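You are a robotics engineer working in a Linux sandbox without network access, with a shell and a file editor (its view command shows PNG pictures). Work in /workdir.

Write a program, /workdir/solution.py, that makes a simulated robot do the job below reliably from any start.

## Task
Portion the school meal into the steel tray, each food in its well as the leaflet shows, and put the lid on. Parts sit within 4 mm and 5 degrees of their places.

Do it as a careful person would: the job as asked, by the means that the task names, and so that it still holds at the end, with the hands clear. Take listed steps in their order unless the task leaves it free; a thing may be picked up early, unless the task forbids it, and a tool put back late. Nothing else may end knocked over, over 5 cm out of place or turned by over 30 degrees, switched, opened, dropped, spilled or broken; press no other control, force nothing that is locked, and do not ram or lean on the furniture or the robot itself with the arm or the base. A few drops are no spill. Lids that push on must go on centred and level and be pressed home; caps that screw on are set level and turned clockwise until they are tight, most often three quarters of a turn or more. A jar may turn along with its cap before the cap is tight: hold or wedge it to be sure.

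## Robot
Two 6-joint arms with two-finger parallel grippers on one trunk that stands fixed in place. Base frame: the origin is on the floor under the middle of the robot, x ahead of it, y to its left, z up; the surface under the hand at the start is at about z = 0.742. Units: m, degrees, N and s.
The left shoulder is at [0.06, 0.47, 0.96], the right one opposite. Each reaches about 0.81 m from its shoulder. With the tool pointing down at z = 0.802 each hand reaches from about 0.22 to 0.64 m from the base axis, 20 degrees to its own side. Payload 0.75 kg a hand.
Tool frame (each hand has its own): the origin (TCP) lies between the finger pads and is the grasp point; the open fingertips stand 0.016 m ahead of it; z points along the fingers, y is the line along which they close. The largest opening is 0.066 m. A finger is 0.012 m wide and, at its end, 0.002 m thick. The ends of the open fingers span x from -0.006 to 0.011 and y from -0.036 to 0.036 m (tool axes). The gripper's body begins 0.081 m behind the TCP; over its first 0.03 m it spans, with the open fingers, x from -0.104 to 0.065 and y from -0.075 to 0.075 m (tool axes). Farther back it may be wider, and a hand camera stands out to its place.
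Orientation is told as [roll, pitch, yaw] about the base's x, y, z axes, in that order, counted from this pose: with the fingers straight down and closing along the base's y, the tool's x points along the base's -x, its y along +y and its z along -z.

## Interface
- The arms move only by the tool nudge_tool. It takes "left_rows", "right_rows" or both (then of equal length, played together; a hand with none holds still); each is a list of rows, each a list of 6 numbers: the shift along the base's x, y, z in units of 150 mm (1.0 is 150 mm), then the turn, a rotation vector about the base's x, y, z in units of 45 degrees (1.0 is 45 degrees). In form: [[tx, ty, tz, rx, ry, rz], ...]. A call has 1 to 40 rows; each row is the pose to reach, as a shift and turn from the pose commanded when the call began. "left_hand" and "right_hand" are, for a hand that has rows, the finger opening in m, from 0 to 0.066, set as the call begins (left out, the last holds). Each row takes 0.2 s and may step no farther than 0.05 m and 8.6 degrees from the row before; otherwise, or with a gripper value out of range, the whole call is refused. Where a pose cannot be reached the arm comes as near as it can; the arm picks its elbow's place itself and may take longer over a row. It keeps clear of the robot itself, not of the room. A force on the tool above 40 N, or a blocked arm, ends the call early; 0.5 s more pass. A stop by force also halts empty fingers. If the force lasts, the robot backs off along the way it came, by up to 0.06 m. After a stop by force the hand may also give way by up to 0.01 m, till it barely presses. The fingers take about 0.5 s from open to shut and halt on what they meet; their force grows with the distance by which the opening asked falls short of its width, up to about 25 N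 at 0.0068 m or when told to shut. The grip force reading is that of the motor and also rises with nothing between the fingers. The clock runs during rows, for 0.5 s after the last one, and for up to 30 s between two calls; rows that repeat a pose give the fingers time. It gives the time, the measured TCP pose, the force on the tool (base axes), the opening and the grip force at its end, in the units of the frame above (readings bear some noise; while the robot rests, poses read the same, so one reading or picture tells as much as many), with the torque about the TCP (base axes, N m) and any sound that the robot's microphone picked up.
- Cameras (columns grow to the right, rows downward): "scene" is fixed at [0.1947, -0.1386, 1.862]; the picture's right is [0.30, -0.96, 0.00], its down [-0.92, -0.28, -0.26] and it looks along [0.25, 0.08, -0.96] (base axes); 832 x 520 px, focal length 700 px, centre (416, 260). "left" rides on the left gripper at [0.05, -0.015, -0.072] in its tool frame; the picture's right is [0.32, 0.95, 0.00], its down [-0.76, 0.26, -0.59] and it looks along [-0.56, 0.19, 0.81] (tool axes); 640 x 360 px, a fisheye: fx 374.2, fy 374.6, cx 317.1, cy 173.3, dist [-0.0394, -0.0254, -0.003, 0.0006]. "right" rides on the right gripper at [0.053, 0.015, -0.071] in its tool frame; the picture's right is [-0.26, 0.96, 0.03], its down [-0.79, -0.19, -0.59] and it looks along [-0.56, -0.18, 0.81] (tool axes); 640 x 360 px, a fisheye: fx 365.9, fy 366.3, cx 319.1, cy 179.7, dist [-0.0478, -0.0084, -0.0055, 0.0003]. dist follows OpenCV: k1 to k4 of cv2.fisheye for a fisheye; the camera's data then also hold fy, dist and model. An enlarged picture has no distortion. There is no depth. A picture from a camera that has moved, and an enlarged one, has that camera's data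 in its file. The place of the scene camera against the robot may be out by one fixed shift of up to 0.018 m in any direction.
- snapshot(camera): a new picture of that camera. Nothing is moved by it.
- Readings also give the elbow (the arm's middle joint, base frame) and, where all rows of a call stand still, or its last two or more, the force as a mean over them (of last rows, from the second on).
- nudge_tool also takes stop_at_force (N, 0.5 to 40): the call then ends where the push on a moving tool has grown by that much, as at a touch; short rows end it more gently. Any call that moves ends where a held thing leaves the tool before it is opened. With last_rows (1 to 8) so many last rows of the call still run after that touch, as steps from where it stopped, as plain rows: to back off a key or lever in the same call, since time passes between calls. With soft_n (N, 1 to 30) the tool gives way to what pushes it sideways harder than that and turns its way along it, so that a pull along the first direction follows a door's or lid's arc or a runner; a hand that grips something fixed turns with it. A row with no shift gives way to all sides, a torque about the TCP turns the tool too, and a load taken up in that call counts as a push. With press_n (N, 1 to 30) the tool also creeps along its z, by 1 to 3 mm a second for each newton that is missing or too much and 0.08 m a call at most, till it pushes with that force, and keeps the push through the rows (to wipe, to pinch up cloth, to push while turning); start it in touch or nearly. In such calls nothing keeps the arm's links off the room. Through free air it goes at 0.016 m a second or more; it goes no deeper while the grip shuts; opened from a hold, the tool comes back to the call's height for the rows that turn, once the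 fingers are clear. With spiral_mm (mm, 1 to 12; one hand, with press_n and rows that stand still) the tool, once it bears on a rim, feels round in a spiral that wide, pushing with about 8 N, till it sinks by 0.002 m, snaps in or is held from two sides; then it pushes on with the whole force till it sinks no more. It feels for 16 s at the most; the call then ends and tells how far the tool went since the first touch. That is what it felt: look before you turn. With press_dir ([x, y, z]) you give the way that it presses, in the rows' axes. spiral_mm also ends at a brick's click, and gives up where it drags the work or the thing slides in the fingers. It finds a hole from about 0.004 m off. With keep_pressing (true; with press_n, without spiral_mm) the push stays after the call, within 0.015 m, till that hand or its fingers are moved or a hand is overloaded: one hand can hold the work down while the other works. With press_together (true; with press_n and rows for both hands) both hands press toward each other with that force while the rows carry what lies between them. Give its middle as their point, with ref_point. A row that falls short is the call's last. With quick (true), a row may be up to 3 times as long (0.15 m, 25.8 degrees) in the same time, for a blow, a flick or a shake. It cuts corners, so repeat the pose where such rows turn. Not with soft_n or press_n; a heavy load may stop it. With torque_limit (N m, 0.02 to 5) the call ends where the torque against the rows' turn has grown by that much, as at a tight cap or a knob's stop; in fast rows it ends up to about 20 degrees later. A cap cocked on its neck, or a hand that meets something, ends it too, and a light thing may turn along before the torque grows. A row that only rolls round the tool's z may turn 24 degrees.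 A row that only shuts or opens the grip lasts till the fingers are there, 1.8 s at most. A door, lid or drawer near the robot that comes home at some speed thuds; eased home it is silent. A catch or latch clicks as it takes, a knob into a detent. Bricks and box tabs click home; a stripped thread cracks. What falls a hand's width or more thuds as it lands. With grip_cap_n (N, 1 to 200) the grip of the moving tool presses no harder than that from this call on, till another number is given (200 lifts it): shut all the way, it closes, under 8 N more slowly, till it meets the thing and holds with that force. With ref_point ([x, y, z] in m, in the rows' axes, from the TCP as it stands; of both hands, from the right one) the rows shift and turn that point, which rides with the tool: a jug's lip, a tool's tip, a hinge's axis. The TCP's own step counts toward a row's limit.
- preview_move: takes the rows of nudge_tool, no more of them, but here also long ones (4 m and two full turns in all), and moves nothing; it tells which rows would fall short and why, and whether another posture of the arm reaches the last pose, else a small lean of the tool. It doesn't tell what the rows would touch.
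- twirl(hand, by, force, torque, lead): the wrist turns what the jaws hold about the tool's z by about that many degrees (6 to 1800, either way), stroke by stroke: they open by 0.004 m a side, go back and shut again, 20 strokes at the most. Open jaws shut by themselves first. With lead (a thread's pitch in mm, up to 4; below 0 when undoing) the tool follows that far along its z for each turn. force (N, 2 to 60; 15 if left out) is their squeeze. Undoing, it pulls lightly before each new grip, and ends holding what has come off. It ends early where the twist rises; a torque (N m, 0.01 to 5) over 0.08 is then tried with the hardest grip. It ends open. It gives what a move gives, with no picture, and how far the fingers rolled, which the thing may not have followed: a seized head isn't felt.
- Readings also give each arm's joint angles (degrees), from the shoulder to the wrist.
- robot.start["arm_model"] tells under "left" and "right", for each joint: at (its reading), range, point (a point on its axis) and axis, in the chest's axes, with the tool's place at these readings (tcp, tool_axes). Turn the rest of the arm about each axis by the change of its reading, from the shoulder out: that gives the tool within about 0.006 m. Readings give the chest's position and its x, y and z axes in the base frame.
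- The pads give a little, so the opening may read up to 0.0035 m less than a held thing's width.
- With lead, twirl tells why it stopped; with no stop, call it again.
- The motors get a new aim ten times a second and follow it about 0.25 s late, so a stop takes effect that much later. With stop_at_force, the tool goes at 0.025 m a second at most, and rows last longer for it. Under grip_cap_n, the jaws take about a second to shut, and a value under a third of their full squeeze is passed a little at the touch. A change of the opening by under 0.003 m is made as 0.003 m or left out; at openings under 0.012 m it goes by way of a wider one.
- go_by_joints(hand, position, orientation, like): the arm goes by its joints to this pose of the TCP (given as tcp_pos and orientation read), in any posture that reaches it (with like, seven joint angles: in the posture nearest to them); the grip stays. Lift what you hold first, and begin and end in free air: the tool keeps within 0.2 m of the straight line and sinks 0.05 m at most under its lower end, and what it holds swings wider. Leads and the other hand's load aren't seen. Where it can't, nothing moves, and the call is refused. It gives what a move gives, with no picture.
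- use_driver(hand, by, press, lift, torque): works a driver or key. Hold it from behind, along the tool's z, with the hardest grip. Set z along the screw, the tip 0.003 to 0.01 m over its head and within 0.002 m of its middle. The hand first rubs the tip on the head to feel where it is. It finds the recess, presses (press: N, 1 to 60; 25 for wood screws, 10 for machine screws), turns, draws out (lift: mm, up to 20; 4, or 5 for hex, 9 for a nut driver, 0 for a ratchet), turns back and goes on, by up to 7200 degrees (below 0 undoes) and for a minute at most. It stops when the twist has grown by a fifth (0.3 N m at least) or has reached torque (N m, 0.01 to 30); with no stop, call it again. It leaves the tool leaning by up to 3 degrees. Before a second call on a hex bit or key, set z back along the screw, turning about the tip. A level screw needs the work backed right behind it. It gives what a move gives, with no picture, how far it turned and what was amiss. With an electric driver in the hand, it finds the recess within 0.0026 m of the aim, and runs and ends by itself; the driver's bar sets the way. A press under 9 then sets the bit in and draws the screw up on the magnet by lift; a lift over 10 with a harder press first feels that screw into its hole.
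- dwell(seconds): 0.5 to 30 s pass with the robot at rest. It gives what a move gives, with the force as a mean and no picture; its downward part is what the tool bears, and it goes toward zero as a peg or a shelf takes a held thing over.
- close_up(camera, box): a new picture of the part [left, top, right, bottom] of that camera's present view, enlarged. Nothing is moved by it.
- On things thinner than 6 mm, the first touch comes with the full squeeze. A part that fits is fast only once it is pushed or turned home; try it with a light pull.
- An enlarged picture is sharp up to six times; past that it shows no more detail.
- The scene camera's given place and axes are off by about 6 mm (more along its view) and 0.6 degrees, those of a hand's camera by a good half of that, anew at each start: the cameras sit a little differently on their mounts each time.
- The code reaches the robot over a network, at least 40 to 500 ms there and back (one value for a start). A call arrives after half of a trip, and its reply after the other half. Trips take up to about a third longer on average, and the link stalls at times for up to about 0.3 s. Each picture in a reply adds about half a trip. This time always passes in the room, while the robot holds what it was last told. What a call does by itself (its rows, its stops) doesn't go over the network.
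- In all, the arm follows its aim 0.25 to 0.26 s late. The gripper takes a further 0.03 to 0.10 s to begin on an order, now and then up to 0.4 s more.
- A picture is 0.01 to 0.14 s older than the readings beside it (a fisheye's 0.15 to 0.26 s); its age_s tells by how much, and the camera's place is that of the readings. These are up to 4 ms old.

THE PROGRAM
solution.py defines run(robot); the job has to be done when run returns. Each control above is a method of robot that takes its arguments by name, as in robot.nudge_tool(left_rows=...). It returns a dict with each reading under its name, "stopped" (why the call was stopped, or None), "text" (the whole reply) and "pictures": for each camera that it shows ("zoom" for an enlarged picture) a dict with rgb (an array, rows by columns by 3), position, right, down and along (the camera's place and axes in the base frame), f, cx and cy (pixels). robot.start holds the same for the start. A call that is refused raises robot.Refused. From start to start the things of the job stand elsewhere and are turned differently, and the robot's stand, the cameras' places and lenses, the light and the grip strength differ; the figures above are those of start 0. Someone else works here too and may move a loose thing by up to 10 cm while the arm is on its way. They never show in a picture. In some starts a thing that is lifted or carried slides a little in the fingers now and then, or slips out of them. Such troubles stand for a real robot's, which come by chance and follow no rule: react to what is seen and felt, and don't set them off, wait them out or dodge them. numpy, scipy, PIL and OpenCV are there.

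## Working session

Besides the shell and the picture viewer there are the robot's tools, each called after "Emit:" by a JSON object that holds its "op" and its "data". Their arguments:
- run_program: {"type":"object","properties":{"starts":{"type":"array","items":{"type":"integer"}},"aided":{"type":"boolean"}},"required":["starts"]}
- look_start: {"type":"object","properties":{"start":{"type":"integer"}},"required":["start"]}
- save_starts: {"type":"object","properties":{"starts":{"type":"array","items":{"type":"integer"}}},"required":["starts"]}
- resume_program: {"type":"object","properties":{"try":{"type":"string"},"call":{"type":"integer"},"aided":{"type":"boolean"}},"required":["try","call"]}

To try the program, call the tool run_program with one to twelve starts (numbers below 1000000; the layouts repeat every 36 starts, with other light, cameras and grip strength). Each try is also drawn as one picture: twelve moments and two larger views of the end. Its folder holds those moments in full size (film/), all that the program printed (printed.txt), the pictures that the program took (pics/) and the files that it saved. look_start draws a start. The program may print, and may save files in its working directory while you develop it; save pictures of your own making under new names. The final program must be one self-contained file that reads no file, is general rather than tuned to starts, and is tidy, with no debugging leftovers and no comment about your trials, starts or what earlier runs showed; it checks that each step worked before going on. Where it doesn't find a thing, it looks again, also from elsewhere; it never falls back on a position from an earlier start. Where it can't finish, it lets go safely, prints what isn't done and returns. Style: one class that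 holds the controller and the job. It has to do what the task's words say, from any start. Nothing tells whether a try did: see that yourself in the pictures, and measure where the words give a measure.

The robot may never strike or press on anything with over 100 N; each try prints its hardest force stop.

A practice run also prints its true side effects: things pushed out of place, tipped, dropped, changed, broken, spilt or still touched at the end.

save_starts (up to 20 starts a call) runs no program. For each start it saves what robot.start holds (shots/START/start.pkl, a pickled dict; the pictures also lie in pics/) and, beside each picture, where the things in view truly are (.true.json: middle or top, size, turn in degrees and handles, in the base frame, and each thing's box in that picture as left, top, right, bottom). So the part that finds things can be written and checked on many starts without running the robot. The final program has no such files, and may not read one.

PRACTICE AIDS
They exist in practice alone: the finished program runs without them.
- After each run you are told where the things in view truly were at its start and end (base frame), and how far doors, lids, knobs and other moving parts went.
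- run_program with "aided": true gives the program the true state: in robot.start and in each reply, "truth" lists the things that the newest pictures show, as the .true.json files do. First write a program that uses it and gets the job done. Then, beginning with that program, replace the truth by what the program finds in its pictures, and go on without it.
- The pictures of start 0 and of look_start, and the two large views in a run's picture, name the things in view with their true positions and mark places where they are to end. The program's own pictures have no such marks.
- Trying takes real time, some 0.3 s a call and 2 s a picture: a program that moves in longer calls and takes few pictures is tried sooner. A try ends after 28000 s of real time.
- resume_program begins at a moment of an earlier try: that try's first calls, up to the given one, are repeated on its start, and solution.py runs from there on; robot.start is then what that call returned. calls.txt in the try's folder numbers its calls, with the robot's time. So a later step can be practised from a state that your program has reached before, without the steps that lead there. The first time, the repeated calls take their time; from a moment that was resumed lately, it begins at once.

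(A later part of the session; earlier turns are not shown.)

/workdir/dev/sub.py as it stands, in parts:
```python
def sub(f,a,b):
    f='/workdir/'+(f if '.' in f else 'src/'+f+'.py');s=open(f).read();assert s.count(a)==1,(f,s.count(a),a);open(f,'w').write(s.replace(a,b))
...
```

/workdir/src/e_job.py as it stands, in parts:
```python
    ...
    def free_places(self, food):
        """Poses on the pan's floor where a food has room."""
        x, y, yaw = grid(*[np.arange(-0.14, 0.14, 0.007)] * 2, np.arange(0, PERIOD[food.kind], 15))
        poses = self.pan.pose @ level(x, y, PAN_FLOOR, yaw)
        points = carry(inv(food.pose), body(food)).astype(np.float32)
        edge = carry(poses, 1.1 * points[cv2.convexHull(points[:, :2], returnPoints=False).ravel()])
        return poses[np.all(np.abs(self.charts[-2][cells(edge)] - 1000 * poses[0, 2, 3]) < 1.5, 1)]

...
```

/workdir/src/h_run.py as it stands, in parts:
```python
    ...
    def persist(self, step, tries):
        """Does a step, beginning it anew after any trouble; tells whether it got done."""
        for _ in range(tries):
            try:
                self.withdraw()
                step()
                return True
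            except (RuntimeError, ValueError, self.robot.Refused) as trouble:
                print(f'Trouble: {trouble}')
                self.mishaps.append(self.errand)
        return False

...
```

```bash
cd /workdir; cat src/g_lid.py; cat b.sh dev/x0.py dev/x5.py dev/x9.py dev/rec.py
```

```text
    # ------------------------------------------------------------------------------- the lid

    def seats(self):
        """The two poses in which the lid sits on the tray."""
        return self.tray.pose @ level(0, 0, (RIM - SKIRT) * self.tray.scale, np.array([0, 180]))

    def lid_ways(self):
        """The ways in which the right hand can take the lid and put it on, cheapest first."""
        grips = lid_grips(self.lid)
        taking = self.lid.pose @ np.array([[taking_lid(g, p) for p in TAKING] for g in grips])
        leaving = np.array([[leaving_lid(g, p) for p in LEAVING] for g in grips])
        self.chart(self.lid)
        paint(self.skyline, underside(self.lid, 1.12), int(1000 * body(self.lid)[:, 2].max()))
        costs = [self.sequence_costs(taking, flipped) for flipped in (False, True)]
        for chart in self.charts:
            paint(chart, underside(self.lid, 0.85), int(1000 * (self.lid.pose[2, 3] + SKIRT)))
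            paint(chart, underside(self.tray, 1.08), int(self.ground.min()))
        ways = []
        for flipped, seat in product((False, True), self.seats()):
            take, leave = costs[flipped], self.sequence_costs(seat @ leaving, flipped)
            for i in np.flatnonzero(np.isfinite(take.min(1) + leave.min(1))):
                first, last = taking[i, take[i].argmin(), -1], seat @ leaving[i, leave[i].argmin(), 0]
                held = thing_at('lid', inv(holding_lid(grips[i])), 1.06 * self.lid.scale)
                first = shift(z=0.04) @ first
                joints = self.joints_for('right', self.raised(np.array([first] + between(first, last, 8)), held), flipped)
                turning = np.abs(np.diff(joints, axis=0)).max()
                if in_range(joints).all() and turning < 36:
                    ways.append(SimpleNamespace(
                        cost=grips[i].cost + take[i].min() + leave[i].min() + turning / 4, grip=grips[i],
                        seat=seat, flipped=flipped, taking=TAKING[take[i].argmin()],
                        leaving=LEAVING[leave[i].argmin()]))
        return sorted(ways, key=lambda way: way.cost)

    def lid_cost(self):
        """How hard it is to put the lid on, given that its stand may bar some of the ways."""
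        return np.mean(([way.cost for way in self.lid_ways()] + [200] * 8)[:8])

    def sequence_costs(self, poses, flipped):
        """The cost of each sequence of poses, by grip and pitch."""
        joints = self.joints_for('right', np.concatenate([poses, shift(z=0.05) @ poses], 2), flipped)
        steady = ((np.abs(np.diff(joints, axis=2)).max((2, 3)) < 60) & in_range(joints).all(2)
                  & (np.abs(joints[..., 4]).min(2) > 14))
        exact, lower = (self.effort('right', shift(z=-sag) @ poses, WIDE, flipped).max(2) for sag in (0, 0.009))
        return np.where(steady, np.clip(lower, exact, exact + 50) + [0, 6, 22], np.inf)

    def way_under_lid(self, views):
        """Looks under the lid till it finds a place that its stand leaves free; the hand waits there."""
        plan_middle = [*self.lid.pose[:2, 3], self.tray.pose[2, 3]]
        strip = np.transpose(grid(np.linspace(0, BITE + 0.012, 15), np.linspace(-0.02, 0.02, 11), [0]))
        ways, views, last = self.lid_ways(), [without(view, [self.lid]) for view in views], None
        if not ways:
            raise RuntimeError('the lid is out of reach')
        for _ in range(8):
            plan = plan_view(views, plan_middle, (0.2, 0.2), 0.002)
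            bare = np.max([np.where(trust > 0, likeness(rgb, 'table') > 0.5, -1)
                           for rgb, trust in plan.layers], 0)
            for way in ways:
                points = carry(self.lid.pose @ way.grip.edge @ turn('z', way.grip.heading), strip)
                under = bare[tuple(((points - plan.points[0, 0])[:, :2] / plan.cell).astype(int).T)]
                way.risk = 300 * np.mean(under == 0) + 30 * np.mean(under < 0)
            way = min(ways, key=lambda way: way.cost + way.risk - 5 * (way is last))
            self.say('under', way.cost, way.risk, last and last.risk, way.grip.edge[:2, 3], way.grip.heading, way.grip.roll, way.flipped, way.taking, way.leaving) #DEV
            if way is last:
                return way
            before = self.lid.pose @ taking_lid(way.grip, way.taking)[0]
            self.chart()
            self.travel('right', before, flipped=way.flipped, opening=WIDE)
            self.settle('right', before, 0.002)
            self.say('before', difference(before, self.pose('right'))) #DEV
            views.append(without(self.picture('right'), [self.lid]))
            last = way
        raise RuntimeError('no free place was found under the lid')

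    def see_held_lid(self):
        """Sees by the scene camera how the lid lies in the hand."""
        held = self.held['right']
        lid = thing_at('lid', self.pose('right') @ held.pose, held.scale)
        view = self.look('scene', middle_of(lid), 0.21)
        for reach in (0.015, 0.04):
            seen = fit(lid, [view], np.array([0.3, 0.3, 0.1, 60, 60, 140, 0]) * reach, reach)
            self.note(lid, seen, view) #DEV
            if seen.match > 0.52 and self.gap('right') > 0.002:
                held.pose = inv(self.pose('right')) @ seen.pose
                return
        raise RuntimeError('the lid has slipped')

    def carry_lid(self, goal):
        """Moves the hand that holds the lid straight on, till it is above a pose."""
        poses = np.array([self.pose('right')] + between(self.pose('right'), goal, 24))
        self.glide('right', *self.raised(poses, self.held['right']), step=0.02, hold=3)

    def fetch_lid(self, way):
        """Takes the lid and leans it on the tray's far rim; if that fails, it goes back on its stand."""
        before, under, bearing = self.lid.pose @ taking_lid(way.grip, way.taking)
        self.confirm(self.lid)
        self.glide('right', under, step=0.008)
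        self.glide('right', bearing, step=0.005)
        self.set_fingers('right', 0, hold=7, grip_cap_n=7)
        self.set_fingers('right', 0, grip_cap_n=200)
        self.say('shut', self.gap('right'), self.reading['right_grip_force'], difference(bearing, self.pose('right'))) #DEV
        held = self.held['right'] = thing_at('lid', inv(holding_lid(way.grip)), self.lid.scale)
        goal = shift(*OVERSHOOT * (way.seat @ way.grip.edge)[:3, 0]) @ way.seat @ hinged(way.grip, way.leaving)
        try:
            self.glide('right', shift(z=0.04) @ bearing, step=0.006, hold=2)
            self.see_held_lid()
            self.confirm(self.tray)
            self.carry_lid(goal @ inv(held.pose))
            for _ in range(2):
                self.see_held_lid()
                self.settle('right', shift(z=0.024) @ goal @ inv(held.pose), 0.0015, 3)
            self.glide('right', goal @ inv(held.pose), step=0.004)
        except RuntimeError:
            if self.gap('right') > 0.002:
                self.carry_lid(shift(z=0.04) @ bearing)
                self.glide('right', bearing, step=0.006)
                self.held['right'] = None
                self.set_fingers('right', WIDE)
                self.glide('right', under, before, step=0.006)
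            raise

    def lower_lid(self, way):
        """Draws the lid back till its skirt hooks on the far rim, and lets it down off the finger."""
        _, lowered, at_rim, clear = way.seat @ leaving_lid(way.grip, way.leaving)
        outward = -(way.seat @ way.grip.edge)[:3, 0]
        paint(self.ground, underside(self.lid, 0.9), int(1000 * (self.lid.pose[2, 3] + SKIRT)))
        self.lid.pose, self.held['right'] = way.seat, None
        self.chart()
        self.peek('down') #DEV
        self.glide('right', shift(*(OVERSHOOT + 0.008) * outward) @ self.pose('right'), step=0.003)
        self.peek('hooked') #DEV
        self.set_fingers('right', 0.02)
        self.set_fingers('right', WIDE)
        self.settle('right', lowered, 0.002, 2, step=0.004)
        self.peek('low') #DEV
        self.glide('right', at_rim, step=0.004)
        self.peek('rim') #DEV
        for further in (0, 0.025, 0.05):
            self.glide('right', shift(*further * outward) @ clear, step=0.004, hold=2)
            seen = fit(self.lid, [self.look('scene', middle_of(self.lid), 0.23)],
                       (0.02, 0.02, 0.002, 0, 0, 3, 0), 0.05)
            self.note(self.lid, seen, None) #DEV
            self.lid.pose = seen.pose
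            if (seen.pose - way.seat)[:3, 3] @ outward < further + 0.022:
                break
        self.peek('out') #DEV
        self.chart()

    def point_at(self, points):
        """Brings the shut right hand over the first of these points; gives its handiest poses at them."""
        yaw, lean = grid(np.arange(0, 360, 15), np.arange(-42, 43, 6))
        poses = shift(*points.T)[:, None] @ turn('z', yaw) @ TOOL_DOWN @ turn('y', lean)
        cost = self.effort('right', shift(z=0.016) @ poses[0], 0) + (lean / 6) ** 2
        if not np.isfinite(cost.min()):
            raise RuntimeError('the hand does not reach the lid')
        poses = poses[:, cost.argmin()]
        self.travel('right', poses[0], opening=0, grip_cap_n=200)
        self.settle('right', shift(z=0.022) @ poses[0], 0.002)
        return poses

    def press_on(self, point, force):
        """Presses down on the lid with about this force; gives the height of the fingertips then."""
        pose, = self.point_at(point[None])
        for depth in np.arange(0, 0.03, 0.003):
            self.glide('right', shift(z=-depth) @ pose, step=0.004)
            height = carry(self.pose('right'), hand_points(0))[:, 2].min()
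            if height - point[2] + depth > 0.005 and self.reading['right_contact_force'][2] > force:
                break
        self.say('proud', height - point[2], depth, self.reading['right_contact_force'][2]) #DEV
        self.glide('right', shift(z=0.03) @ pose)
        return height

    def push_lid(self, side, way):
        """Pushes the lid in from one side, given in its own axes, by a little more than this way."""
        edge = side * (half_size(self.lid) + [[0.024], [-way]]) - [0, 0, 0.002]
        start, end = self.point_at(carry(self.lid.pose, edge))
        self.glide('right', start, end, step=0.004)
        self.glide('right', shift(z=0.04) @ start)
        self.lid.pose = self.lid.pose @ shift(*-way * side)
        self.peek('pushed') #DEV

    def see_lid_on_tray(self):
        self.refind('right', self.lid)
        if not lies_in(self.lid, self.tray):
            raise RuntimeError('the lid is not on the tray')
        self.lid.pose[2, 3] = self.seats()[0, 2, 3]
        self.chart()

    def centre_lid(self):
        """Pushes the lid in where it is seen to overhang."""
        self.see_lid_on_tray()
        offset = (inv(self.lid.pose) @ self.tray.pose)[:2, 3]
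        for axis in np.argsort(-np.abs(offset)):
            if abs(offset[axis]) > 0.0055:
                self.push_lid(-np.sign(offset[axis]) * np.eye(3)[axis], abs(offset[axis]))

    def press_lid(self):
        """Presses the lid home. A lid that rides on the rim is lowest on the side that overhangs,
        and is pushed in from there."""
        corners = np.array([[1, 1, 0], [-1, 1, 0], [-1, -1, 0], [1, -1, 0]])
        half = half_size(self.lid)
        for _ in range(4):
            self.see_lid_on_tray()
            self.peek('press') #DEV
            self.relocate(self.tray, shift(*(self.lid.pose - self.tray.pose)[:2, 3]) @ self.tray.pose)
            spots = carry(self.lid.pose, corners * (half - 0.04) + [0, 0, half[2]])
            proud = np.array([self.press_on(spot, 8) - spot[2] for spot in spots])
            if np.abs(proud).max() < 0.004 and np.ptp(proud) < 0.0023:
                self.press_on(spots.mean(0), 20)
                self.peek('home') #DEV
                return
            lowest = np.argmin(proud + np.roll(proud, 1))
            self.push_lid((corners[lowest] + corners[lowest - 1]) / 2, 0.004)
        raise RuntimeError('the lid does not sit on the tray')
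#!/bin/sh
cd /workdir; cat src/*.py dev/x0.py dev/$1.py dev/rec.py > solution.py; python -m py_compile solution.py

class Base(MealPacker):
    NAMES={'tray':'school meal tray','lid':'school meal tray lid','pan':'serving pan','rice':'rice round','corn':'corn cob piece','tempeh':'tempeh block','melon':'watermelon piece','drumstick':'fried drumstick'}
    YAW0={'tray':90,'lid':90,'pan':90,'melon':90}
    tally=[];extra=[];G=None;out=None
    def say(s,*a):
        f=lambda x:(np.round(x*[1e3,1e3,1e3,1,1,1],1).tolist() if x.shape==(6,) else x.round(4).tolist()) if isinstance(x,np.ndarray) else round(float(x),4) if isinstance(x,(float,np.floating)) else x
        s.out=s.out or open('say.txt','w');print(len(s.robot.log)-1,*map(f,a),file=s.out,flush=True)
    def true(s,t):
        for e in s.robot.log[::-1]:
            if e[0] in('close_up','snapshot','start'):
                c=[x for x in e[2].get('truth',[]) if x['name']==s.NAMES[t.kind]]
                return min(c,key=lambda x:norm(x['centre']-middle_of(t))) if c else None
    def tpose(s,t):
        x=s.true(t)
        return None if x is None else level(*x['centre'],x['yaw']+s.YAW0.get(t.kind,0))@shift(z=-half_size(t)[2]/2)
    def note(s,guess,seen,view):
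        s.extra.append((len(s.robot.log)-1,dict(vars(guess)),dict(vars(seen))))
        p=s.tpose(guess);e='-'
        if p is not None:
            if guess.kind=='tray' and view is None:s.G=shift(*(seen.pose-p)[:3,3])
            e=difference(seen.pose,p if s.G is None else s.G@p);e[5]=wrap(yaw_of(p)-yaw_of(seen.pose),PERIOD[guess.kind])*(PERIOD[guess.kind]>15);e[3:5]=s.true(guess)['tilt'],0
        s.say('  see',guess.kind,'m%.2f s%.2f'%(seen.match,seen.seen),difference(guess.pose,seen.pose),'err',e)
    def peek(s,tag):
        if 'truth' not in s.robot.start:return
        s.look('scene',middle_of(s.tray),.24);l,t=s.tpose(s.lid),s.tpose(s.tray)
        if l is None or t is None:return
        rel=difference(np.eye(4),inv(t)@l);rel[5]=wrap(rel[5],180);rel[3]=s.true(s.lid)['tilt']
        s.say(tag,rel,'tray',difference(s.tray.pose,s.G@t))
    def survey(s):
        s.say('survey');super().survey()
        if not hasattr(s,'saved'):s.saved=1;_pk.dump({k:v for k,v in vars(s).items() if k not in('robot','charts','skyline','extra','out')},open('world.pkl','wb'))
    def persist(s,step,tries):
        def f():
            try:step()
            except Exception as e:s.say('TROUBLE',repr(e),[(x.name,x.lineno) for x in _tb.extract_tb(e.__traceback__)][1:]);raise
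        return super().persist(f,tries)

class Dev(Base):pass
class Dev(Base):
    """full job; some carries lose their food"""
    n=0
    def carry_over(s,h,goal):
        if not s.n:s.rng=np.random.default_rng(int(1e6*s.tray.pose[0,3]));s.at=s.rng.choice(np.arange(1,13),2,replace=False)
        s.n+=1
        if s.n in s.at:
            held=s.held[h];P=s.arch(h,s.joints_for(h,goal@inv(held.pose)));k=min(int(s.rng.uniform(0,1.1)*len(P)),len(P)-1)
            s.glide(h,*P[:k+1],step=.035);s.set_fingers(h,s.gap(h)+.008);s.glide(h,shift(z=.02)@P[k]);s.set_fingers(h,0,hold=5)
            s.look('scene',P[k][:3,3],.2);t=s.true(thing_at(held.kind,P[k]@held.pose,held.scale));s.say('DROPPED',held.kind,k/len(P),t and (t['centre'],t['tilt']))
        super().carry_over(h,goal)
LIMIT=1400

import pickle as _pk, traceback as _tb
LIMIT=globals().get('LIMIT',1150)
class Rec:
    def __init__(s,robot):
        s._r=robot;s.start=robot.start;s.Refused=robot.Refused;s.log=[('start',{},s._pack(robot.start))];s.last=robot.start;s.truth=robot.start.get('truth',[])
    def _pack(s,r):
        r=dict(r);r['pictures']={k:dict(c,rgb=cv2.imencode('.png',np.asarray(c['rgb']))[1]) for k,c in r.get('pictures',{}).items()};return r
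    def __getattr__(s,n):
        def f(**kw):
            if len(s.log)>LIMIT:raise SystemError('call limit')
            try:r=getattr(s._r,n)(**kw)
            except s.Refused as e:
                s.log.append((n,kw,str(e)));print('REFUSED',len(s.log)-1,n,e);raise
            s.log.append((n,kw,s._pack(r)));s.last=r
            if r.get('stopped'):print('STOP',len(s.log)-1,r['stopped'])
            return r
        return f
def run(robot):
    rec=Rec(robot);m=Dev(rec)
    try:m.run()
    except Exception:print(_tb.format_exc()[-700:])
    finally:_pk.dump(dict(log=rec.log,errors=m.errors,extra=m.extra,tally=m.tally),open('log.pkl','wb'))
def thing(r,name,k=0):
    t=[x for x in r['truth'] if x['name']==name]
    return t[k] if len(t)>k else None
```

```bash
cd /workdir/dev; cat sub.py; cat > e_.py <<'E'
from sub import *
sub('e_job',"cv2.convexHull(points[:, :2], returnPoints=False)","cv2.convexHull(points[:, :2].copy(), returnPoints=False)")
sub('h_run',"except (RuntimeError, ValueError, self.robot.Refused) as trouble:","except (RuntimeError, ValueError, IndexError, cv2.error, self.robot.Refused) as trouble:")
E
python e_.py; cat t72.py; time python t72.py 038_216:218 038_217:547
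```

```text
def sub(f,a,b):
    f='/workdir/'+(f if '.' in f else 'src/'+f+'.py');s=open(f).read();assert s.count(a)==1,(f,s.count(a),a);open(f,'w').write(s.replace(a,b))
def cut(f,a,b,new):
    """replace from a up to (not including) b"""
    f='/workdir/'+(f if '.' in f else 'src/'+f+'.py');s=open(f).read();assert s.count(a)==1,(f,s.count(a),a);i=s.index(a);j=s.index(b,i+1) if b else len(s);open(f,'w').write(s[:i]+new+s[j:])
"""dry-run the recovery from a logged stray: run call"""
from t16 import *
for a in sys.argv[1:]:
    d,c=a.split(':');d='runs/'+d.replace('_','_start');c=int(c);m=run_world(d,c)
    s=[SimpleNamespace(**b) for k,a,b in slim(d)['extra'] if k==c and b['kind'] in COLOUR][-1]
    min((f for f in m.foods if f.kind==s.kind),key=lambda f:distance(f,s)).pose=s.pose
    t0=time.time();print(a,*dry(m),'%.0fs'%(time.time()-t0),flush=True)
038_216:218 >r24 r12 >r91 >r38 r16 cL2 dL55 PAN(-58,-27,0 l38) >m26 m14 tL9 tL1 PAN(58,27,-0 l16) 43s
038_217:547 t164 >t12 t0 44s
real	1m27.840s
user	1m27.055s
sys	0m0.903s
```

```bash
cd /workdir/dev; cat t16.py; (time python t72.py 038_251:137) 2>&1 | tail -5
```

```text
"""offline dry run of the planning on saved starts"""
from w import *
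def dry(m):
    o=[];m.pan_home=m.pan.pose;g=[thing_at(t.kind,t.pose,t.scale) for t in (m.pan,m.tray)]
    def slide(v,p):
        c,h,_=m.slide_grip(v,p);d=difference(v.pose,p[-1]);o.append('%s(%.0f,%.0f,%.0f %s%.0f)'%(v.kind.upper(),d[0]*1e3,d[1]*1e3,d[5],h[0],c));m.relocate(v,p[-1])
    def transfer(w):
        was=w.food.pose;m.foods.remove(w.food);m.foods.append(w.food);w.food.pose=w.goal
        o.append(('%s%s%.0f'%(w.food.kind[0],'' if w.hand=='right' else 'L',w.cost)) if lies_in(w.food,m.tray) else '>%s%.0f'%(w.food.kind[0],w.cost))
    m.slide,m.transfer,m.survey,m.refind,m.find_in_pan=slide,transfer,lambda:0,lambda *a:0,lambda:None
    try:
        m.portion();m.return_pan()
        if m.lid_cost()>120:m.improve(m.tray,m.slide_paths(m.tray,TRAY_TURNS),0,m.lid_cost)
    except RuntimeError as e:o.append('FAIL '+str(e))
    return o
if __name__=='__main__':
  for n in list(map(int,sys.argv[1:])) or range(36):
    m=shot_world(n);t0=time.time()
    paint(m.table_top,np.vstack([underside(t,1.15) for t in (m.pan,m.tray)]+[np.c_[np.argwhere(m.table_top[::10,::10])/100+MAP_CORNER,np.zeros(int(m.table_top[::10,::10].sum()))]]),1)
    print(n,*dry(m),'%.0fs'%(time.time()-t0),end=' ')
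    import resource;W=m.lid_ways();print('lid',len(W),*[round(w.cost) for w in W[:8:7]],flush=True)
038_251:137 r7 >r13 r1 >r72 >r26 r1 >c16 c3 >d55 d27 >m19 m5 >t21 t9 >t13 t1 39s

real	0m39.400s
user	0m38.474s
sys	0m1.066s
```

```bash
cd /workdir/dev; (python t16.py $(seq 0 2 35) > ../v/dry_a.txt 2>&1 &) ; timeout 570 python t16.py $(seq 1 2 35) > ../v/dry_b.txt 2>&1; cat ../v/dry_a.txt ../v/dry_b.txt
```

```text
0 TRAY(-58,27,-16 r3) >r21 r9 >r22 r10 >r22 r10 cL2 dL55 PAN(-58,-27,0 l38) >m25 m12 tL9 tL1 PAN(58,27,-0 l16) 43s lid 24 62 73
2 TRAY(-71,-71,87 r10) r2 r10 >r14 r2 >c17 c5 >d42 d28 >m17 m5 >t28 t15 >t14 t2 23s lid 116 5 12
4 r0 r7 >r13 r1 >c14 c2 >d38 d26 >m13 m1 >t21 t9 >t13 t1 13s lid 53 28 37
6 TRAY(-18,-47,22 r3) r2 >r13 r1 >r14 r2 >c17 c5 >d39 d27 >m24 m5 >t29 t17 >t17 t5 25s lid 106 6 10
8 r4 r13 >r15 r3 >c17 c5 >d42 d29 >m25 m12 >t34 t21 >t19 t7 16s lid 65 20 30
10 r0 r0 r8 c5 >d38 d26 >m25 m11 >t20 t8 >t12 t0 15s lid 89 11 14
12 r0 r4 >r13 r0 c12 >d40 d25 >m29 m4 >t21 t9 >t13 t0 14s lid 123 18 27
14 TRAY(-114,-47,62 r54) r2 r4 r12 >c13 c1 >d50 d38 >m13 m0 >t20 t8 >t12 t0 23s lid 70 4 7
16 TRAY(-58,58,-35 r2) r4 >r14 r2 >r14 r2 >c18 c5 PAN(-37,-9,0 l3) >d63 d49 >m13 m1 >t21 t9 >t13 t1 PAN(37,9,-0 l22) 47s lid 76 8 15
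18 TRAY(-18,-0,-5 r1) r0 r5 >r13 r1 >c17 c2 >d49 d27 >m32 m5 >t22 t10 >t14 t2 26s lid 159 10 14
20 r6 r10 >r16 r4 c1 >d39 d27 >m32 m10 >t21 t9 >t17 t1 13s lid 145 22 27
22 TRAY(-47,84,-28 r2) r0 r12 >r13 r1 cL6 >d31 d19 >m14 m2 >t21 t9 >t13 t1 35s lid 96 10 20
24 r1 r7 >r12 r0 >c26 c14 >d39 d27 >m27 m15 >t21 t9 >t14 t2 28s lid 152 13 27
26 TRAY(-27,-9,5 r1) r18 >r32 r20 >r24 r12 >c50 c38 PAN(-58,-84,0 r5) >d30 d16 >m13 m1 >t21 t9 >t13 t1 PAN(58,84,-0 l5) 74s lid 86 27 44
28 TRAY(-71,-37,-0 r1) r6 >r16 r4 >r16 r4 >c24 c12 >d53 d41 PAN(-27,-47,0 r2) >m16 m4 >t21 t9 >t13 t1 PAN(27,47,0 l6) 68s lid 44 30 38
30 TRAY(58,0,-43 r3) r0 r4 >r12 r0 c3 >d56 d25 >m16 m0 >t20 t8 >t13 t0 62s lid 62 19 41
1 r1 >r12 r0 >r12 r0 c2 >d38 d25 >m13 m0 >t20 t8 >t13 t0 16s lid 64 33 36
3 TRAY(-47,-37,0 r2) r1 r3 >r14 r2 c3 >d28 d15 >m25 m4 >t21 t8 t11 40s lid 133 14 21
5 TRAY(47,37,43 r2) r0 r0 r4 c1 PAN(-27,-0,-8 l19) >d47 d25 m1 t8 >t13 t0 PAN(27,0,8 l31) 34s lid 20 13 40
7 TRAY(-47,58,-52 r4) rL8 r8 rL15 >c20 c8 PAN(-37,-37,0 l10) >d39 d27 >m18 m5 >t21 t9 >t13 t1 PAN(37,37,0 l5) 55s lid 77 17 24
9 TRAY(-84,-47,28 r15) r12 >r19 r7 >r19 r7 >c27 c15 PAN(-37,-58,0 r5) >d42 d30 >m24 m4 >t21 t9 >t15 t1 PAN(37,58,0 l4) 45s lid 111 3 7
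11 rL8 r17 rL2 >c27 c15 dL27 PAN(-27,-58,-0 l24) >m16 m4 >t21 t9 >t22 t2 PAN(27,58,-0 l4) 20s lid 55 9 20
13 TRAY(-47,-0,62 r4) r7 >r16 r4 >r17 r4 >c26 c14 PAN(-27,-47,0 l1) >d39 d27 >m18 m5 >t21 t8 >t14 t1 PAN(27,47,0 l1) 59s lid 111 6 17
15 TRAY(-84,9,-22 r5) rL18 PAN(-47,-98,-16 l21) r4 >r16 r4 c12 >d39 d27 >m22 m10 >t22 t10 >t13 t1 PAN(47,98,16 l19) 46s lid 140 6 9
17 TRAY(0,18,-73 r5) >r31 r19 >r34 r22 >r34 r22 cL2 PAN(-98,-47,16 l55) >d38 d26 >m17 m5 >t22 t9 >t14 t1 PAN(98,47,-16 l44) 68s lid 78 24 28
19 r2 r10 >r18 r6 >c16 c4 >d42 d29 >m15 m3 >t23 t11 >t15 t1 17s lid 167 23 27
21 r0 r1 >r12 r0 c7 >d38 d25 >m14 m1 >t21 t8 >t13 t0 14s lid 22 29 39
23 TRAY(0,-9,35 r2) r0 r8 >r12 r0 c5 >d28 d15 >m16 m3 >t20 t8 >t15 t3 49s lid 45 9 28
25 TRAY(9,18,28 r3) r0 r4 >r12 r0 c4 >d57 d22 >m14 m1 >t21 t9 >t12 t0 21s lid 24 25 34
27 TRAY(-71,27,-5 r2) r2 r10 >r14 r2 >c18 c5 >d46 d29 >m24 m12 >t30 t18 >t15 t2 45s lid 64 9 22
```

```bash
cd /workdir; sleep 60; cat v/dry_a.txt | tail -2; pgrep -f t16.py; ./b.sh x5
```

```text
30 TRAY(58,0,-43 r3) r0 r4 >r12 r0 c3 >d56 d25 >m16 m0 >t20 t8 >t13 t0 62s lid 62 19 41
32 TRAY(9,18,-22 r3) r4 >r16 r4 >r16 r4 c18 >d50 d38 >m31 m17 >t32 t19 >t20 t7 42s lid 83 24 27
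10946
```

Emit:
{"op": "run_program", "data": {"starts": [290,295,297,302,305,314], "aided": true}}

```text
start 290: the program ran to its end; ended at 2102 s after 794 calls; force stops 0; side effects: none; picture: runs/039_start290/film.png
truly, at the start (base frame, m): school meal tray middle [0.593, -0.12, 0.768], turned -64.0 degrees; rice round middle [0.362, 0.231, 0.769], turned -65.0 degrees; rice round middle [0.351, 0.123, 0.769], turned -179.0 degrees; rice round middle [0.377, 0.051, 0.769], turned -37.0 degrees; tempeh block middle [0.437, 0.239, 0.759], turned -47.0 degrees; tempeh block middle [0.449, 0.168, 0.759], turned 152.0 degrees; fried drumstick middle [0.589, 0.154, 0.765], turned 119.0 degrees; corn cob piece middle [0.492, 0.113, 0.768], turned 27.0 degrees; watermelon piece middle [0.527, 0.262, 0.762], turned 177.0 degrees; school meal tray lid middle [0.741, -0.439, 0.799], turned -24.0 degrees; serving pan middle [0.468, 0.173, 0.758], turned -73.0 degrees
truly, at the end (base frame, m): school meal tray middle [0.51, -0.168, 0.768], turned 32.0 degrees; rice round middle [0.495, -0.067, 0.767], turned -47.0 degrees; rice round middle [0.542, -0.143, 0.767], turned 59.0 degrees; rice round middle [0.519, -0.102, 0.767], turned -73.0 degrees; tempeh block middle [0.47, -0.193, 0.773], turned -60.0 degrees; tempeh block middle [0.468, -0.193, 0.758], turned 120.0 degrees; fried drumstick middle [0.427, -0.123, 0.764], turned 121.0 degrees; corn cob piece middle [0.514, -0.26, 0.767], turned 4.0 degrees; watermelon piece middle [0.586, -0.212, 0.761], turned 34.0 degrees; school meal tray lid middle [0.512, -0.166, 0.791], turned 32.0 degrees
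Trouble: the tray is no longer where it was
The meal is packed.

start 295: the program ran to its end; ended at 2481 s after 795 calls; force stops 0; side effects: none; picture: runs/039_start295/film.png
truly, at the start (base frame, m): school meal tray middle [0.517, -0.205, 0.758], turned 134.0 degrees; rice round middle [0.392, 0.268, 0.757], turned 95.0 degrees; rice round middle [0.386, 0.187, 0.757], turned 119.0 degrees; rice round middle [0.41, 0.104, 0.757], turned 135.0 degrees; tempeh block middle [0.464, 0.235, 0.747], turned -176.0 degrees; tempeh block middle [0.502, 0.184, 0.747], turned -166.0 degrees; fried drumstick middle [0.591, 0.227, 0.754], turned -39.0 degrees; corn cob piece middle [0.47, 0.089, 0.756], turned -12.0 degrees; watermelon piece middle [0.564, 0.121, 0.75], turned -81.0 degrees; school meal tray lid middle [0.514, -0.45, 0.79], turned 151.0 degrees; serving pan middle [0.489, 0.175, 0.745], turned -87.0 degrees
truly, at the end (base frame, m): school meal tray middle [0.503, -0.144, 0.758], turned 79.0 degrees; rice round middle [0.416, -0.084, 0.757], turned 144.0 degrees; rice round middle [0.506, -0.101, 0.757], turned 32.0 degrees; rice round middle [0.46, -0.093, 0.757], turned 77.0 degrees; tempeh block middle [0.493, -0.195, 0.746], turned -11.0 degrees; tempeh block middle [0.493, -0.193, 0.763], turned -12.0 degrees; fried drumstick middle [0.407, -0.176, 0.753], turned 170.0 degrees; corn cob piece middle [0.579, -0.209, 0.756], turned 58.0 degrees; watermelon piece middle [0.592, -0.117, 0.75], turned 81.0 degrees; school meal tray lid middle [0.506, -0.142, 0.782], turned -101.0 degrees
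Trouble: the tray is no longer where it was
The meal is packed.

start 297: the program ran to its end; ended at 2315 s after 799 calls; force stops 0; side effects: none; picture: runs/039_start297/film.png
truly, at the start (base frame, m): school meal tray middle [0.566, -0.137, 0.754], turned -149.0 degrees; rice round middle [0.426, 0.245, 0.754], turned -26.0 degrees; rice round middle [0.416, 0.174, 0.754], turned -174.0 degrees; rice round middle [0.413, 0.115, 0.754], turned -147.0 degrees; tempeh block middle [0.495, 0.291, 0.744], turned -17.0 degrees; tempeh block middle [0.491, 0.207, 0.744], turned -64.0 degrees; fried drumstick middle [0.601, 0.262, 0.75], turned 28.0 degrees; corn cob piece middle [0.491, 0.099, 0.753], turned 165.0 degrees; watermelon piece middle [0.618, 0.175, 0.747], turned -35.0 degrees; school meal tray lid middle [0.539, -0.46, 0.786], turned -103.0 degrees; serving pan middle [0.51, 0.192, 0.742], turned -88.0 degrees
truly, at the end (base frame, m): school meal tray middle [0.507, -0.18, 0.754], turned -138.0 degrees; rice round middle [0.542, -0.279, 0.753], turned -168.0 degrees; rice round middle [0.48, -0.211, 0.753], turned 72.0 degrees; rice round middle [0.512, -0.246, 0.753], turned -67.0 degrees; tempeh block middle [0.544, -0.149, 0.759], turned -49.0 degrees; tempeh block middle [0.544, -0.146, 0.743], turned 131.0 degrees; fried drumstick middle [0.602, -0.212, 0.75], turned -46.0 degrees; corn cob piece middle [0.489, -0.085, 0.752], turned 135.0 degrees; watermelon piece middle [0.425, -0.147, 0.746], turned -138.0 degrees; school meal tray lid middle [0.511, -0.181, 0.777], turned -138.0 degrees
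The meal is packed.

start 302: the program ran to its end; ended at 1664 s after 630 calls; force stops 0; side effects: none; picture: runs/039_start302/film.png
truly, at the start (base frame, m): school meal tray middle [0.675, -0.159, 0.761], turned -113.0 degrees; rice round middle [0.3, 0.173, 0.761], turned -146.0 degrees; rice round middle [0.367, 0.084, 0.761], turned -120.0 degrees; rice round middle [0.401, 0.007, 0.761], turned -169.0 degrees; tempeh block middle [0.386, 0.229, 0.751], turned 66.0 degrees; tempeh block middle [0.448, 0.139, 0.751], turned -36.0 degrees; fried drumstick middle [0.494, 0.261, 0.758], turned 161.0 degrees; corn cob piece middle [0.467, 0.068, 0.76], turned 175.0 degrees; watermelon piece middle [0.56, 0.138, 0.755], turned 32.0 degrees; school meal tray lid middle [0.753, -0.369, 0.794], turned -38.0 degrees; serving pan middle [0.428, 0.145, 0.75], turned -56.0 degrees
truly, at the end (base frame, m): school meal tray middle [0.551, -0.177, 0.761], turned -25.0 degrees; rice round middle [0.634, -0.105, 0.761], turned -160.0 degrees; rice round middle [0.593, -0.191, 0.761], turned -120.0 degrees; rice round middle [0.613, -0.147, 0.761], turned 155.0 degrees; tempeh block middle [0.508, -0.155, 0.767], turned -115.0 degrees; tempeh block middle [0.506, -0.157, 0.75], turned 64.0 degrees; fried drumstick middle [0.546, -0.075, 0.757], turned 66.0 degrees; corn cob piece middle [0.469, -0.235, 0.76], turned 145.0 degrees; watermelon piece middle [0.555, -0.27, 0.754], turned -25.0 degrees; school meal tray lid middle [0.552, -0.175, 0.786], turned -25.0 degrees
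The meal is packed.

start 305: the program ran to its end; ended at 1909 s after 702 calls; force stops 0; side effects: none; picture: runs/039_start305/film.png
truly, at the start (base frame, m): school meal tray middle [0.397, -0.131, 0.753], turned -9.0 degrees; rice round middle [0.451, 0.296, 0.752], turned 152.0 degrees; rice round middle [0.453, 0.232, 0.752], turned -84.0 degrees; rice round middle [0.427, 0.145, 0.752], turned -154.0 degrees; tempeh block middle [0.557, 0.308, 0.742], turned 60.0 degrees; tempeh block middle [0.537, 0.232, 0.742], turned 29.0 degrees; fried drumstick middle [0.627, 0.173, 0.749], turned 155.0 degrees; corn cob piece middle [0.534, 0.124, 0.751], turned -121.0 degrees; watermelon piece middle [0.619, 0.247, 0.746], turned 102.0 degrees; school meal tray lid middle [0.391, -0.387, 0.785], turned 89.0 degrees; serving pan middle [0.539, 0.216, 0.741], turned -100.0 degrees
truly, at the end (base frame, m): school meal tray middle [0.396, -0.12, 0.753], turned 76.0 degrees; rice round middle [0.309, -0.054, 0.752], turned 152.0 degrees; rice round middle [0.354, -0.066, 0.752], turned 39.0 degrees; rice round middle [0.402, -0.076, 0.752], turned 43.0 degrees; tempeh block middle [0.384, -0.168, 0.758], turned -15.0 degrees; tempeh block middle [0.383, -0.17, 0.742], turned 166.0 degrees; corn cob piece middle [0.467, -0.188, 0.751], turned 88.0 degrees; watermelon piece middle [0.485, -0.098, 0.745], turned 77.0 degrees; school meal tray lid middle [0.398, -0.119, 0.777], turned 76.0 degrees
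The meal is packed.

start 314: the program ran to its end; ended at 2636 s after 958 calls; force stops 0; side effects: none; picture: runs/039_start314/film.png
truly, at the start (base frame, m): school meal tray middle [0.546, -0.199, 0.769], turned 3.0 degrees; rice round middle [0.43, 0.292, 0.769], turned 155.0 degrees; rice round middle [0.518, 0.142, 0.769], turned -67.0 degrees; rice round middle [0.454, 0.112, 0.769], turned -99.0 degrees; tempeh block middle [0.505, 0.306, 0.758], turned 108.0 degrees; tempeh block middle [0.539, 0.228, 0.758], turned -65.0 degrees; fried drumstick middle [0.61, 0.186, 0.765], turned 99.0 degrees; corn cob piece middle [0.426, 0.215, 0.768], turned 150.0 degrees; watermelon piece middle [0.597, 0.296, 0.762], turned -131.0 degrees; school meal tray lid middle [0.537, -0.472, 0.801], turned 100.0 degrees; serving pan middle [0.525, 0.233, 0.757], turned -80.0 degrees
truly, at the end (base frame, m): school meal tray middle [0.553, -0.187, 0.769], turned 15.0 degrees; rice round middle [0.593, -0.171, 0.768], turned 180.0 degrees; rice round middle [0.568, -0.077, 0.768], turned -27.0 degrees; rice round middle [0.581, -0.128, 0.768], turned -141.0 degrees; tempeh block middle [0.506, -0.201, 0.774], turned 104.0 degrees; tempeh block middle [0.505, -0.2, 0.758], turned -77.0 degrees; fried drumstick middle [0.482, -0.115, 0.765], turned 103.0 degrees; corn cob piece middle [0.529, -0.281, 0.767], turned -94.0 degrees; watermelon piece middle [0.617, -0.256, 0.761], turned 16.0 degrees; school meal tray lid middle [0.555, -0.184, 0.793], turned 15.0 degrees
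The meal is packed.
```

```bash
cd /workdir/dev; cat score.py; python score.py runs/039_start290 runs/039_start295 runs/039_start297 runs/039_start302 runs/039_start305 runs/039_start314
```

```text
"""score.py runs...: last true food errors (aided logs);  score.py - : lines 'name tx ty tyaw; r x y; ...; l x y dz yaw' (mm) on stdin"""
from off import *
def err(T,sc,k,x,y,yaw):
    r=inv(T)@level(x,y,0,yaw+YAW0.get(k,0))
    e=min((1e3*r[:2,3]-sc*np.array([a,b]) for kk,a,b,z in MENU if kk==k),key=norm) if k!='lid' else 1e3*r[:2,3]
    return e,wrap(yaw_of(r),PERIOD[k])*(PERIOD[k]>15)
def line(E):return ' '.join('%s%.1f%s'%(k[0],norm(e),'/%.0f'%abs(a) if PERIOD[k]>15 else '') for k,e,a in E)
ALL=[]
if sys.argv[1]=='-':
    K={k[0]:k for k in list(COLOUR)+['lid']}
    for l in sys.stdin:
        p=[x.split() for x in l.split(';')];t=list(map(float,p[0][1:]));T=level(t[0]/1e3,t[1]/1e3,0,t[2]+90)
        d=sorted(glob.glob('runs/*_start'+p[0][0]))[-1]
        sc=pickle.load(open(d+'/world.pkl','rb'))['tray'].scale if os.path.exists(d+'/world.pkl') else [x for g in glob.glob('shots/%s/pics/*.true.json'%p[0][0]) for x in __import__('json').load(open(g))['things'] if x['name']==NAMES['tray']][0]['size'][1]/.285
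        print(p[0][0],'sc%.3f'%sc,line([(K[q[0]],*err(T,sc,K[q[0]],float(q[1])/1e3,float(q[2])/1e3,float((q+[0])[3]))) for q in p[1:]]))
else:
  for d in sys.argv[1:]:
    R={}
    for n,kw,r in slim(d)['log']:
        if isinstance(r,str):continue
        t=[x for x in r['truth'] if x['name']==NAMES['tray']]
        if not t:continue
        T=true_pose('tray',t[0]);sc=t[0]['size'][1]/.285
        for k in list(COLOUR)+['lid']:
            c=[x for x in r['truth'] if x['name']==NAMES[k]]
            if len(c)==max(1,sum(kk==k for kk,*_ in MENU)):R[k]=[(k,*err(T,sc,k,*x['centre'][:2],x['yaw'])) for x in c]
    E=sum(R.values(),[]);ALL+=E;print(d[5:],line(E))
  for k in COLOUR:
    A=np.array([[*e,a] for kk,e,a in ALL if kk==k and norm(e)<10]);print(k,len(A),A.mean(0).round(1),A.std(0).round(1))
039_start290 r1.4 r0.9 r2.0 c2.8 t0.9/2 t1.4/2 m1.0/2 d2.9/1 l2.8/0
039_start295 r3.5 r0.4 r1.6 c0.9 t2.1/0 t0.5/1 m1.4/2 d1.7/1 l3.6/0
039_start297 r1.5 r0.9 r1.9 c2.0 t0.8/1 t2.3/1 m2.2/0 d1.9/2 l4.1/0
039_start302 r1.8 r0.9 r1.0 c1.0 t1.9/0 t1.9/1 m1.6/0 d1.6/1 l2.2/0
039_start305 r0.9 r1.6 r1.3 c1.1 t0.9/1 t2.0/0 m0.8/1 d1.3/1 l2.2/0
039_start314 r0.3 r2.5 r2.9 c2.9 t2.4/1 t1.1/2 m2.7/1 d1.8/2 l3.6/0
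rice 18 [-0.   0.1  0. ] [1.4 1.  0. ]
corn 6 [ 0.6 -0.8  0. ] [1.  1.4 0. ]
tempeh 12 [-0.7  0.2 -1. ] [0.9 1.2 0.7]
melon 6 [-0.9 -0.5  1. ] [0.6 1.2 0.8]
drumstick 6 [-1.   0.4  0.3] [1.4 1.  1.4]
```

```bash
cd /workdir; for s in 290 295 297 302 305 314; do echo $s; grep -E " (hooked|low|rim|out|pushed|press|home|proud|TROUBLE) " runs/039_start$s/say.txt | cut -c1-150; done
```

```text
290
124 TROUBLE RuntimeError('the tray is no longer where it was') [('portion', 1863), ('serve', 1826), ('transfer', 1427), ('carry_over', 1399), ('confir
712 hooked [5.3, -1.0, 72.9, 15.0, 0.0, 0.0] tray [0.0, 0.0, 0.0, 0.0, 0.0, -0.4]
716 low [-0.5, -0.8, 49.9, 5.0, 0.0, 0.0] tray [0.0, 0.0, 0.0, 0.0, 0.0, -0.4]
718 rim [-0.8, 0.5, 46.9, 3.0, 0.0, 0.0] tray [0.0, 0.0, 0.0, 0.0, 0.0, -0.4]
721 out [0.5, 0.8, 37.9, 0.0, 0.0, 0.0] tray [0.0, 0.0, 0.0, 0.0, 0.0, -0.4]
740 press [0.5, 0.8, 37.9, 0.0, 0.0, 0.0] tray [0.0, 0.0, 0.0, 0.0, 0.0, -0.4]
748 proud 0.0015 0.009 8.2
756 proud 0.001 0.012 13.4
765 proud 0.0003 0.015 10.3
775 proud 0.001 0.015 10.2
788 proud 0.001 0.027 21.3
790 home [0.6, -2.8, 37.9, 0.0, 0.0, 0.0] tray [6.7, 4.8, 0.0, 0.0, 0.0, -0.4]
295
426 TROUBLE RuntimeError('the tray is no longer where it was') [('portion', 1863), ('serve', 1826), ('transfer', 1427), ('carry_over', 1399), ('confir
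700 hooked [2.1, -3.6, 67.6, 16.0, -0.0, 0.0] tray [-1.0, -1.0, 0.0, 0.0, 0.0, 0.6]
705 low [0.7, 1.2, 48.6, 5.0, -0.0, 0.0] tray [-1.0, -1.0, 0.0, 0.0, 0.0, 0.6]
707 rim [1.7, 1.5, 48.6, 5.0, 0.0, 0.0] tray [-5.0, -9.0, 0.0, 0.0, 0.0, 2.6]
710 out [1.2, -0.7, 39.6, 0.0, 0.0, -1.0] tray [-9.0, -16.0, 0.0, 0.0, 0.0, 3.6]
727 pushed [1.6, -2.8, 39.6, 0.0, -0.0, 0.0] tray [-4.0, 5.0, 0.0, 0.0, 0.0, 5.6]
733 pushed [-1.6, -2.3, 39.6, 0.0, -0.0, 0.0] tray [3.0, 4.0, 0.0, 0.0, 0.0, 5.6]
743 press [-1.6, -2.3, 39.6, 0.0, -0.0, 0.0] tray [3.0, 4.0, 0.0, 0.0, 0.0, 5.6]
749 proud 0.0018 0.006 11.3
758 proud 0.0002 0.015 8.9
767 proud 0.0007 0.015 8.9
776 proud 0.0015 0.012 10.8
789 proud 0.0009 0.027 20.2
791 home [-2.6, -2.5, 39.6, 0.0, -0.0, 0.0] tray [5.7, 3.7, 0.0, 0.0, 0.0, 5.6]
297
718 hooked [0.0, 4.2, 66.2, 16.0, 0.0, 0.0] tray [-2.0, -3.0, 0.0, 0.0, 0.0, 1.4]
722 low [0.7, -0.7, 47.2, 5.0, 0.0, 0.0] tray [-2.0, -3.0, 0.0, 0.0, 0.0, 1.4]
724 rim [2.2, -2.0, 46.2, 4.0, 0.0, 0.0] tray [-6.0, -8.0, 0.0, 0.0, 0.0, -0.6]
727 out [1.4, 0.0, 38.2, 0.0, 0.0, 0.0] tray [-13.0, -17.0, 0.0, 0.0, 0.0, -0.6]
741 pushed [2.0, 2.2, 38.2, 0.0, 0.0, 0.0] tray [9.0, 1.0, 0.0, 0.0, 0.0, -1.6]
750 press [2.0, 2.2, 38.2, 0.0, 0.0, 0.0] tray [9.0, 1.0, 0.0, 0.0, 0.0, -1.6]
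760 proud 0.0008 0.018 10.9
768 proud 0.002 0.012 9.0
774 proud 0.0031 0.006 10.1
780 proud 0.0018 0.006 8.4
793 proud 0.0014 0.027 21.7
795 home [3.4, 2.3, 38.2, 0.0, 0.0, 0.0] tray [3.1, 4.5, 0.0, 0.0, 0.0, -1.6]
302
538 hooked [4.5, 2.3, 79.7, 16.0, 0.0, 0.0] tray [-3.0, -4.0, 0.0, 0.0, 0.0, -0.1]
542 low [-1.3, 0.4, 50.7, 4.0, 0.0, 1.0] tray [-3.0, -4.0, 0.0, 0.0, 0.0, -0.1]
544 rim [-0.9, 1.8, 49.7, 4.0, 0.0, 0.0] tray [-6.0, -10.0, 0.0, 0.0, 0.0, 0.9]
547 out [-0.9, 1.8, 40.7, 0.0, 0.0, 0.0] tray [-10.0, -17.0, 0.0, 0.0, 0.0, -0.1]
567 pushed [2.7, 1.3, 40.7, 0.0, 0.0, 0.0] tray [1.0, 4.0, 0.0, 0.0, 0.0, 1.9]
576 press [2.7, 1.3, 40.7, 0.0, 0.0, 0.0] tray [1.0, 4.0, 0.0, 0.0, 0.0, 1.9]
585 proud 0.0013 0.015 8.1
591 proud 0.0015 0.006 9.8
599 proud 0.0012 0.012 11.9
611 proud 0.0017 0.018 8.1
624 proud 0.0013 0.027 18.6
626 home [2.2, -0.1, 40.7, 0.0, 0.0, 0.0] tray [4.2, -0.2, 0.0, 0.0, 0.0, 1.9]
305
586 hooked [0.7, -7.0, 75.6, 20.0, 0.0, 0.0] tray [-2.0, -5.0, 0.0, 0.0, 0.0, 0.2]
590 low [-1.2, -3.4, 56.6, 9.0, 0.0, 0.0] tray [-2.0, -5.0, 0.0, 0.0, 0.0, 0.2]
592 rim [-0.0, -4.1, 42.6, 2.0, 0.0, 0.0] tray [-2.0, -5.0, 0.0, 0.0, 0.0, 0.2]
595 out [-0.0, -4.1, 42.6, 2.0, 0.0, 0.0] tray [-2.0, -5.0, 0.0, 0.0, 0.0, 0.2]
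612 press [-0.0, -4.1, 42.6, 2.0, 0.0, 0.0] tray [-2.0, -5.0, 0.0, 0.0, 0.0, 0.2]
622 proud 0.0022 0.015 8.5
631 proud 0.002 0.012 9.2
635 proud 0.0059 0.0 9.8
640 proud 0.0062 0.003 10.5
647 pushed [-0.7, 2.9, 39.6, 0.0, 0.0, 0.0] tray [-2.4, -8.4, 0.0, 0.0, 0.0, 0.2]
656 press [-0.7, 2.9, 39.6, 0.0, 0.0, 0.0] tray [-2.4, -8.4, 0.0, 0.0, 0.0, 0.2]
665 proud 0.0015 0.015 11.0
672 proud 0.001 0.009 9.2
678 proud 0.0008 0.006 14.0
685 proud 0.0011 0.009 10.5
696 proud 0.0008 0.021 20.2
698 home [-1.7, -1.5, 39.6, 0.0, 0.0, 0.0] tray [3.8, 5.5, 0.0, 0.0, 0.0, 0.2]
314
863 hooked [-2.4, -4.5, 70.6, 17.0, 0.0, 0.0] tray [-5.0, -2.0, 0.0, 0.0, 0.0, 1.2]
868 low [3.2, 0.1, 53.6, 8.0, 0.0, -1.0] tray [-5.0, -2.0, 0.0, 0.0, 0.0, 1.2]
870 rim [2.5, 1.3, 47.6, 5.0, 0.0, 0.0] tray [-5.0, -2.0, 0.0, 0.0, 0.0, 1.2]
873 out [2.2, 0.4, 39.6, 0.0, 0.0, -1.0] tray [-5.0, -2.0, 0.0, 0.0, 0.0, 1.2]
892 pushed [2.3, -2.7, 39.6, 0.0, 0.0, 0.0] tray [6.0, 2.0, 0.0, 0.0, 0.0, 0.2]
901 press [2.3, -2.7, 39.6, 0.0, 0.0, 0.0] tray [6.0, 2.0, 0.0, 0.0, 0.0, 0.2]
909 proud 0.0017 0.012 8.4
917 proud 0.001 0.009 11.6
926 proud 0.0006 0.012 8.2
937 proud 0.0014 0.018 9.0
952 proud 0.0008 0.027 19.0
954 home [2.4, -2.7, 39.6, 0.0, 0.0, 0.0] tray [2.5, 0.3, 0.0, 0.0, 0.0, -0.8]
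```

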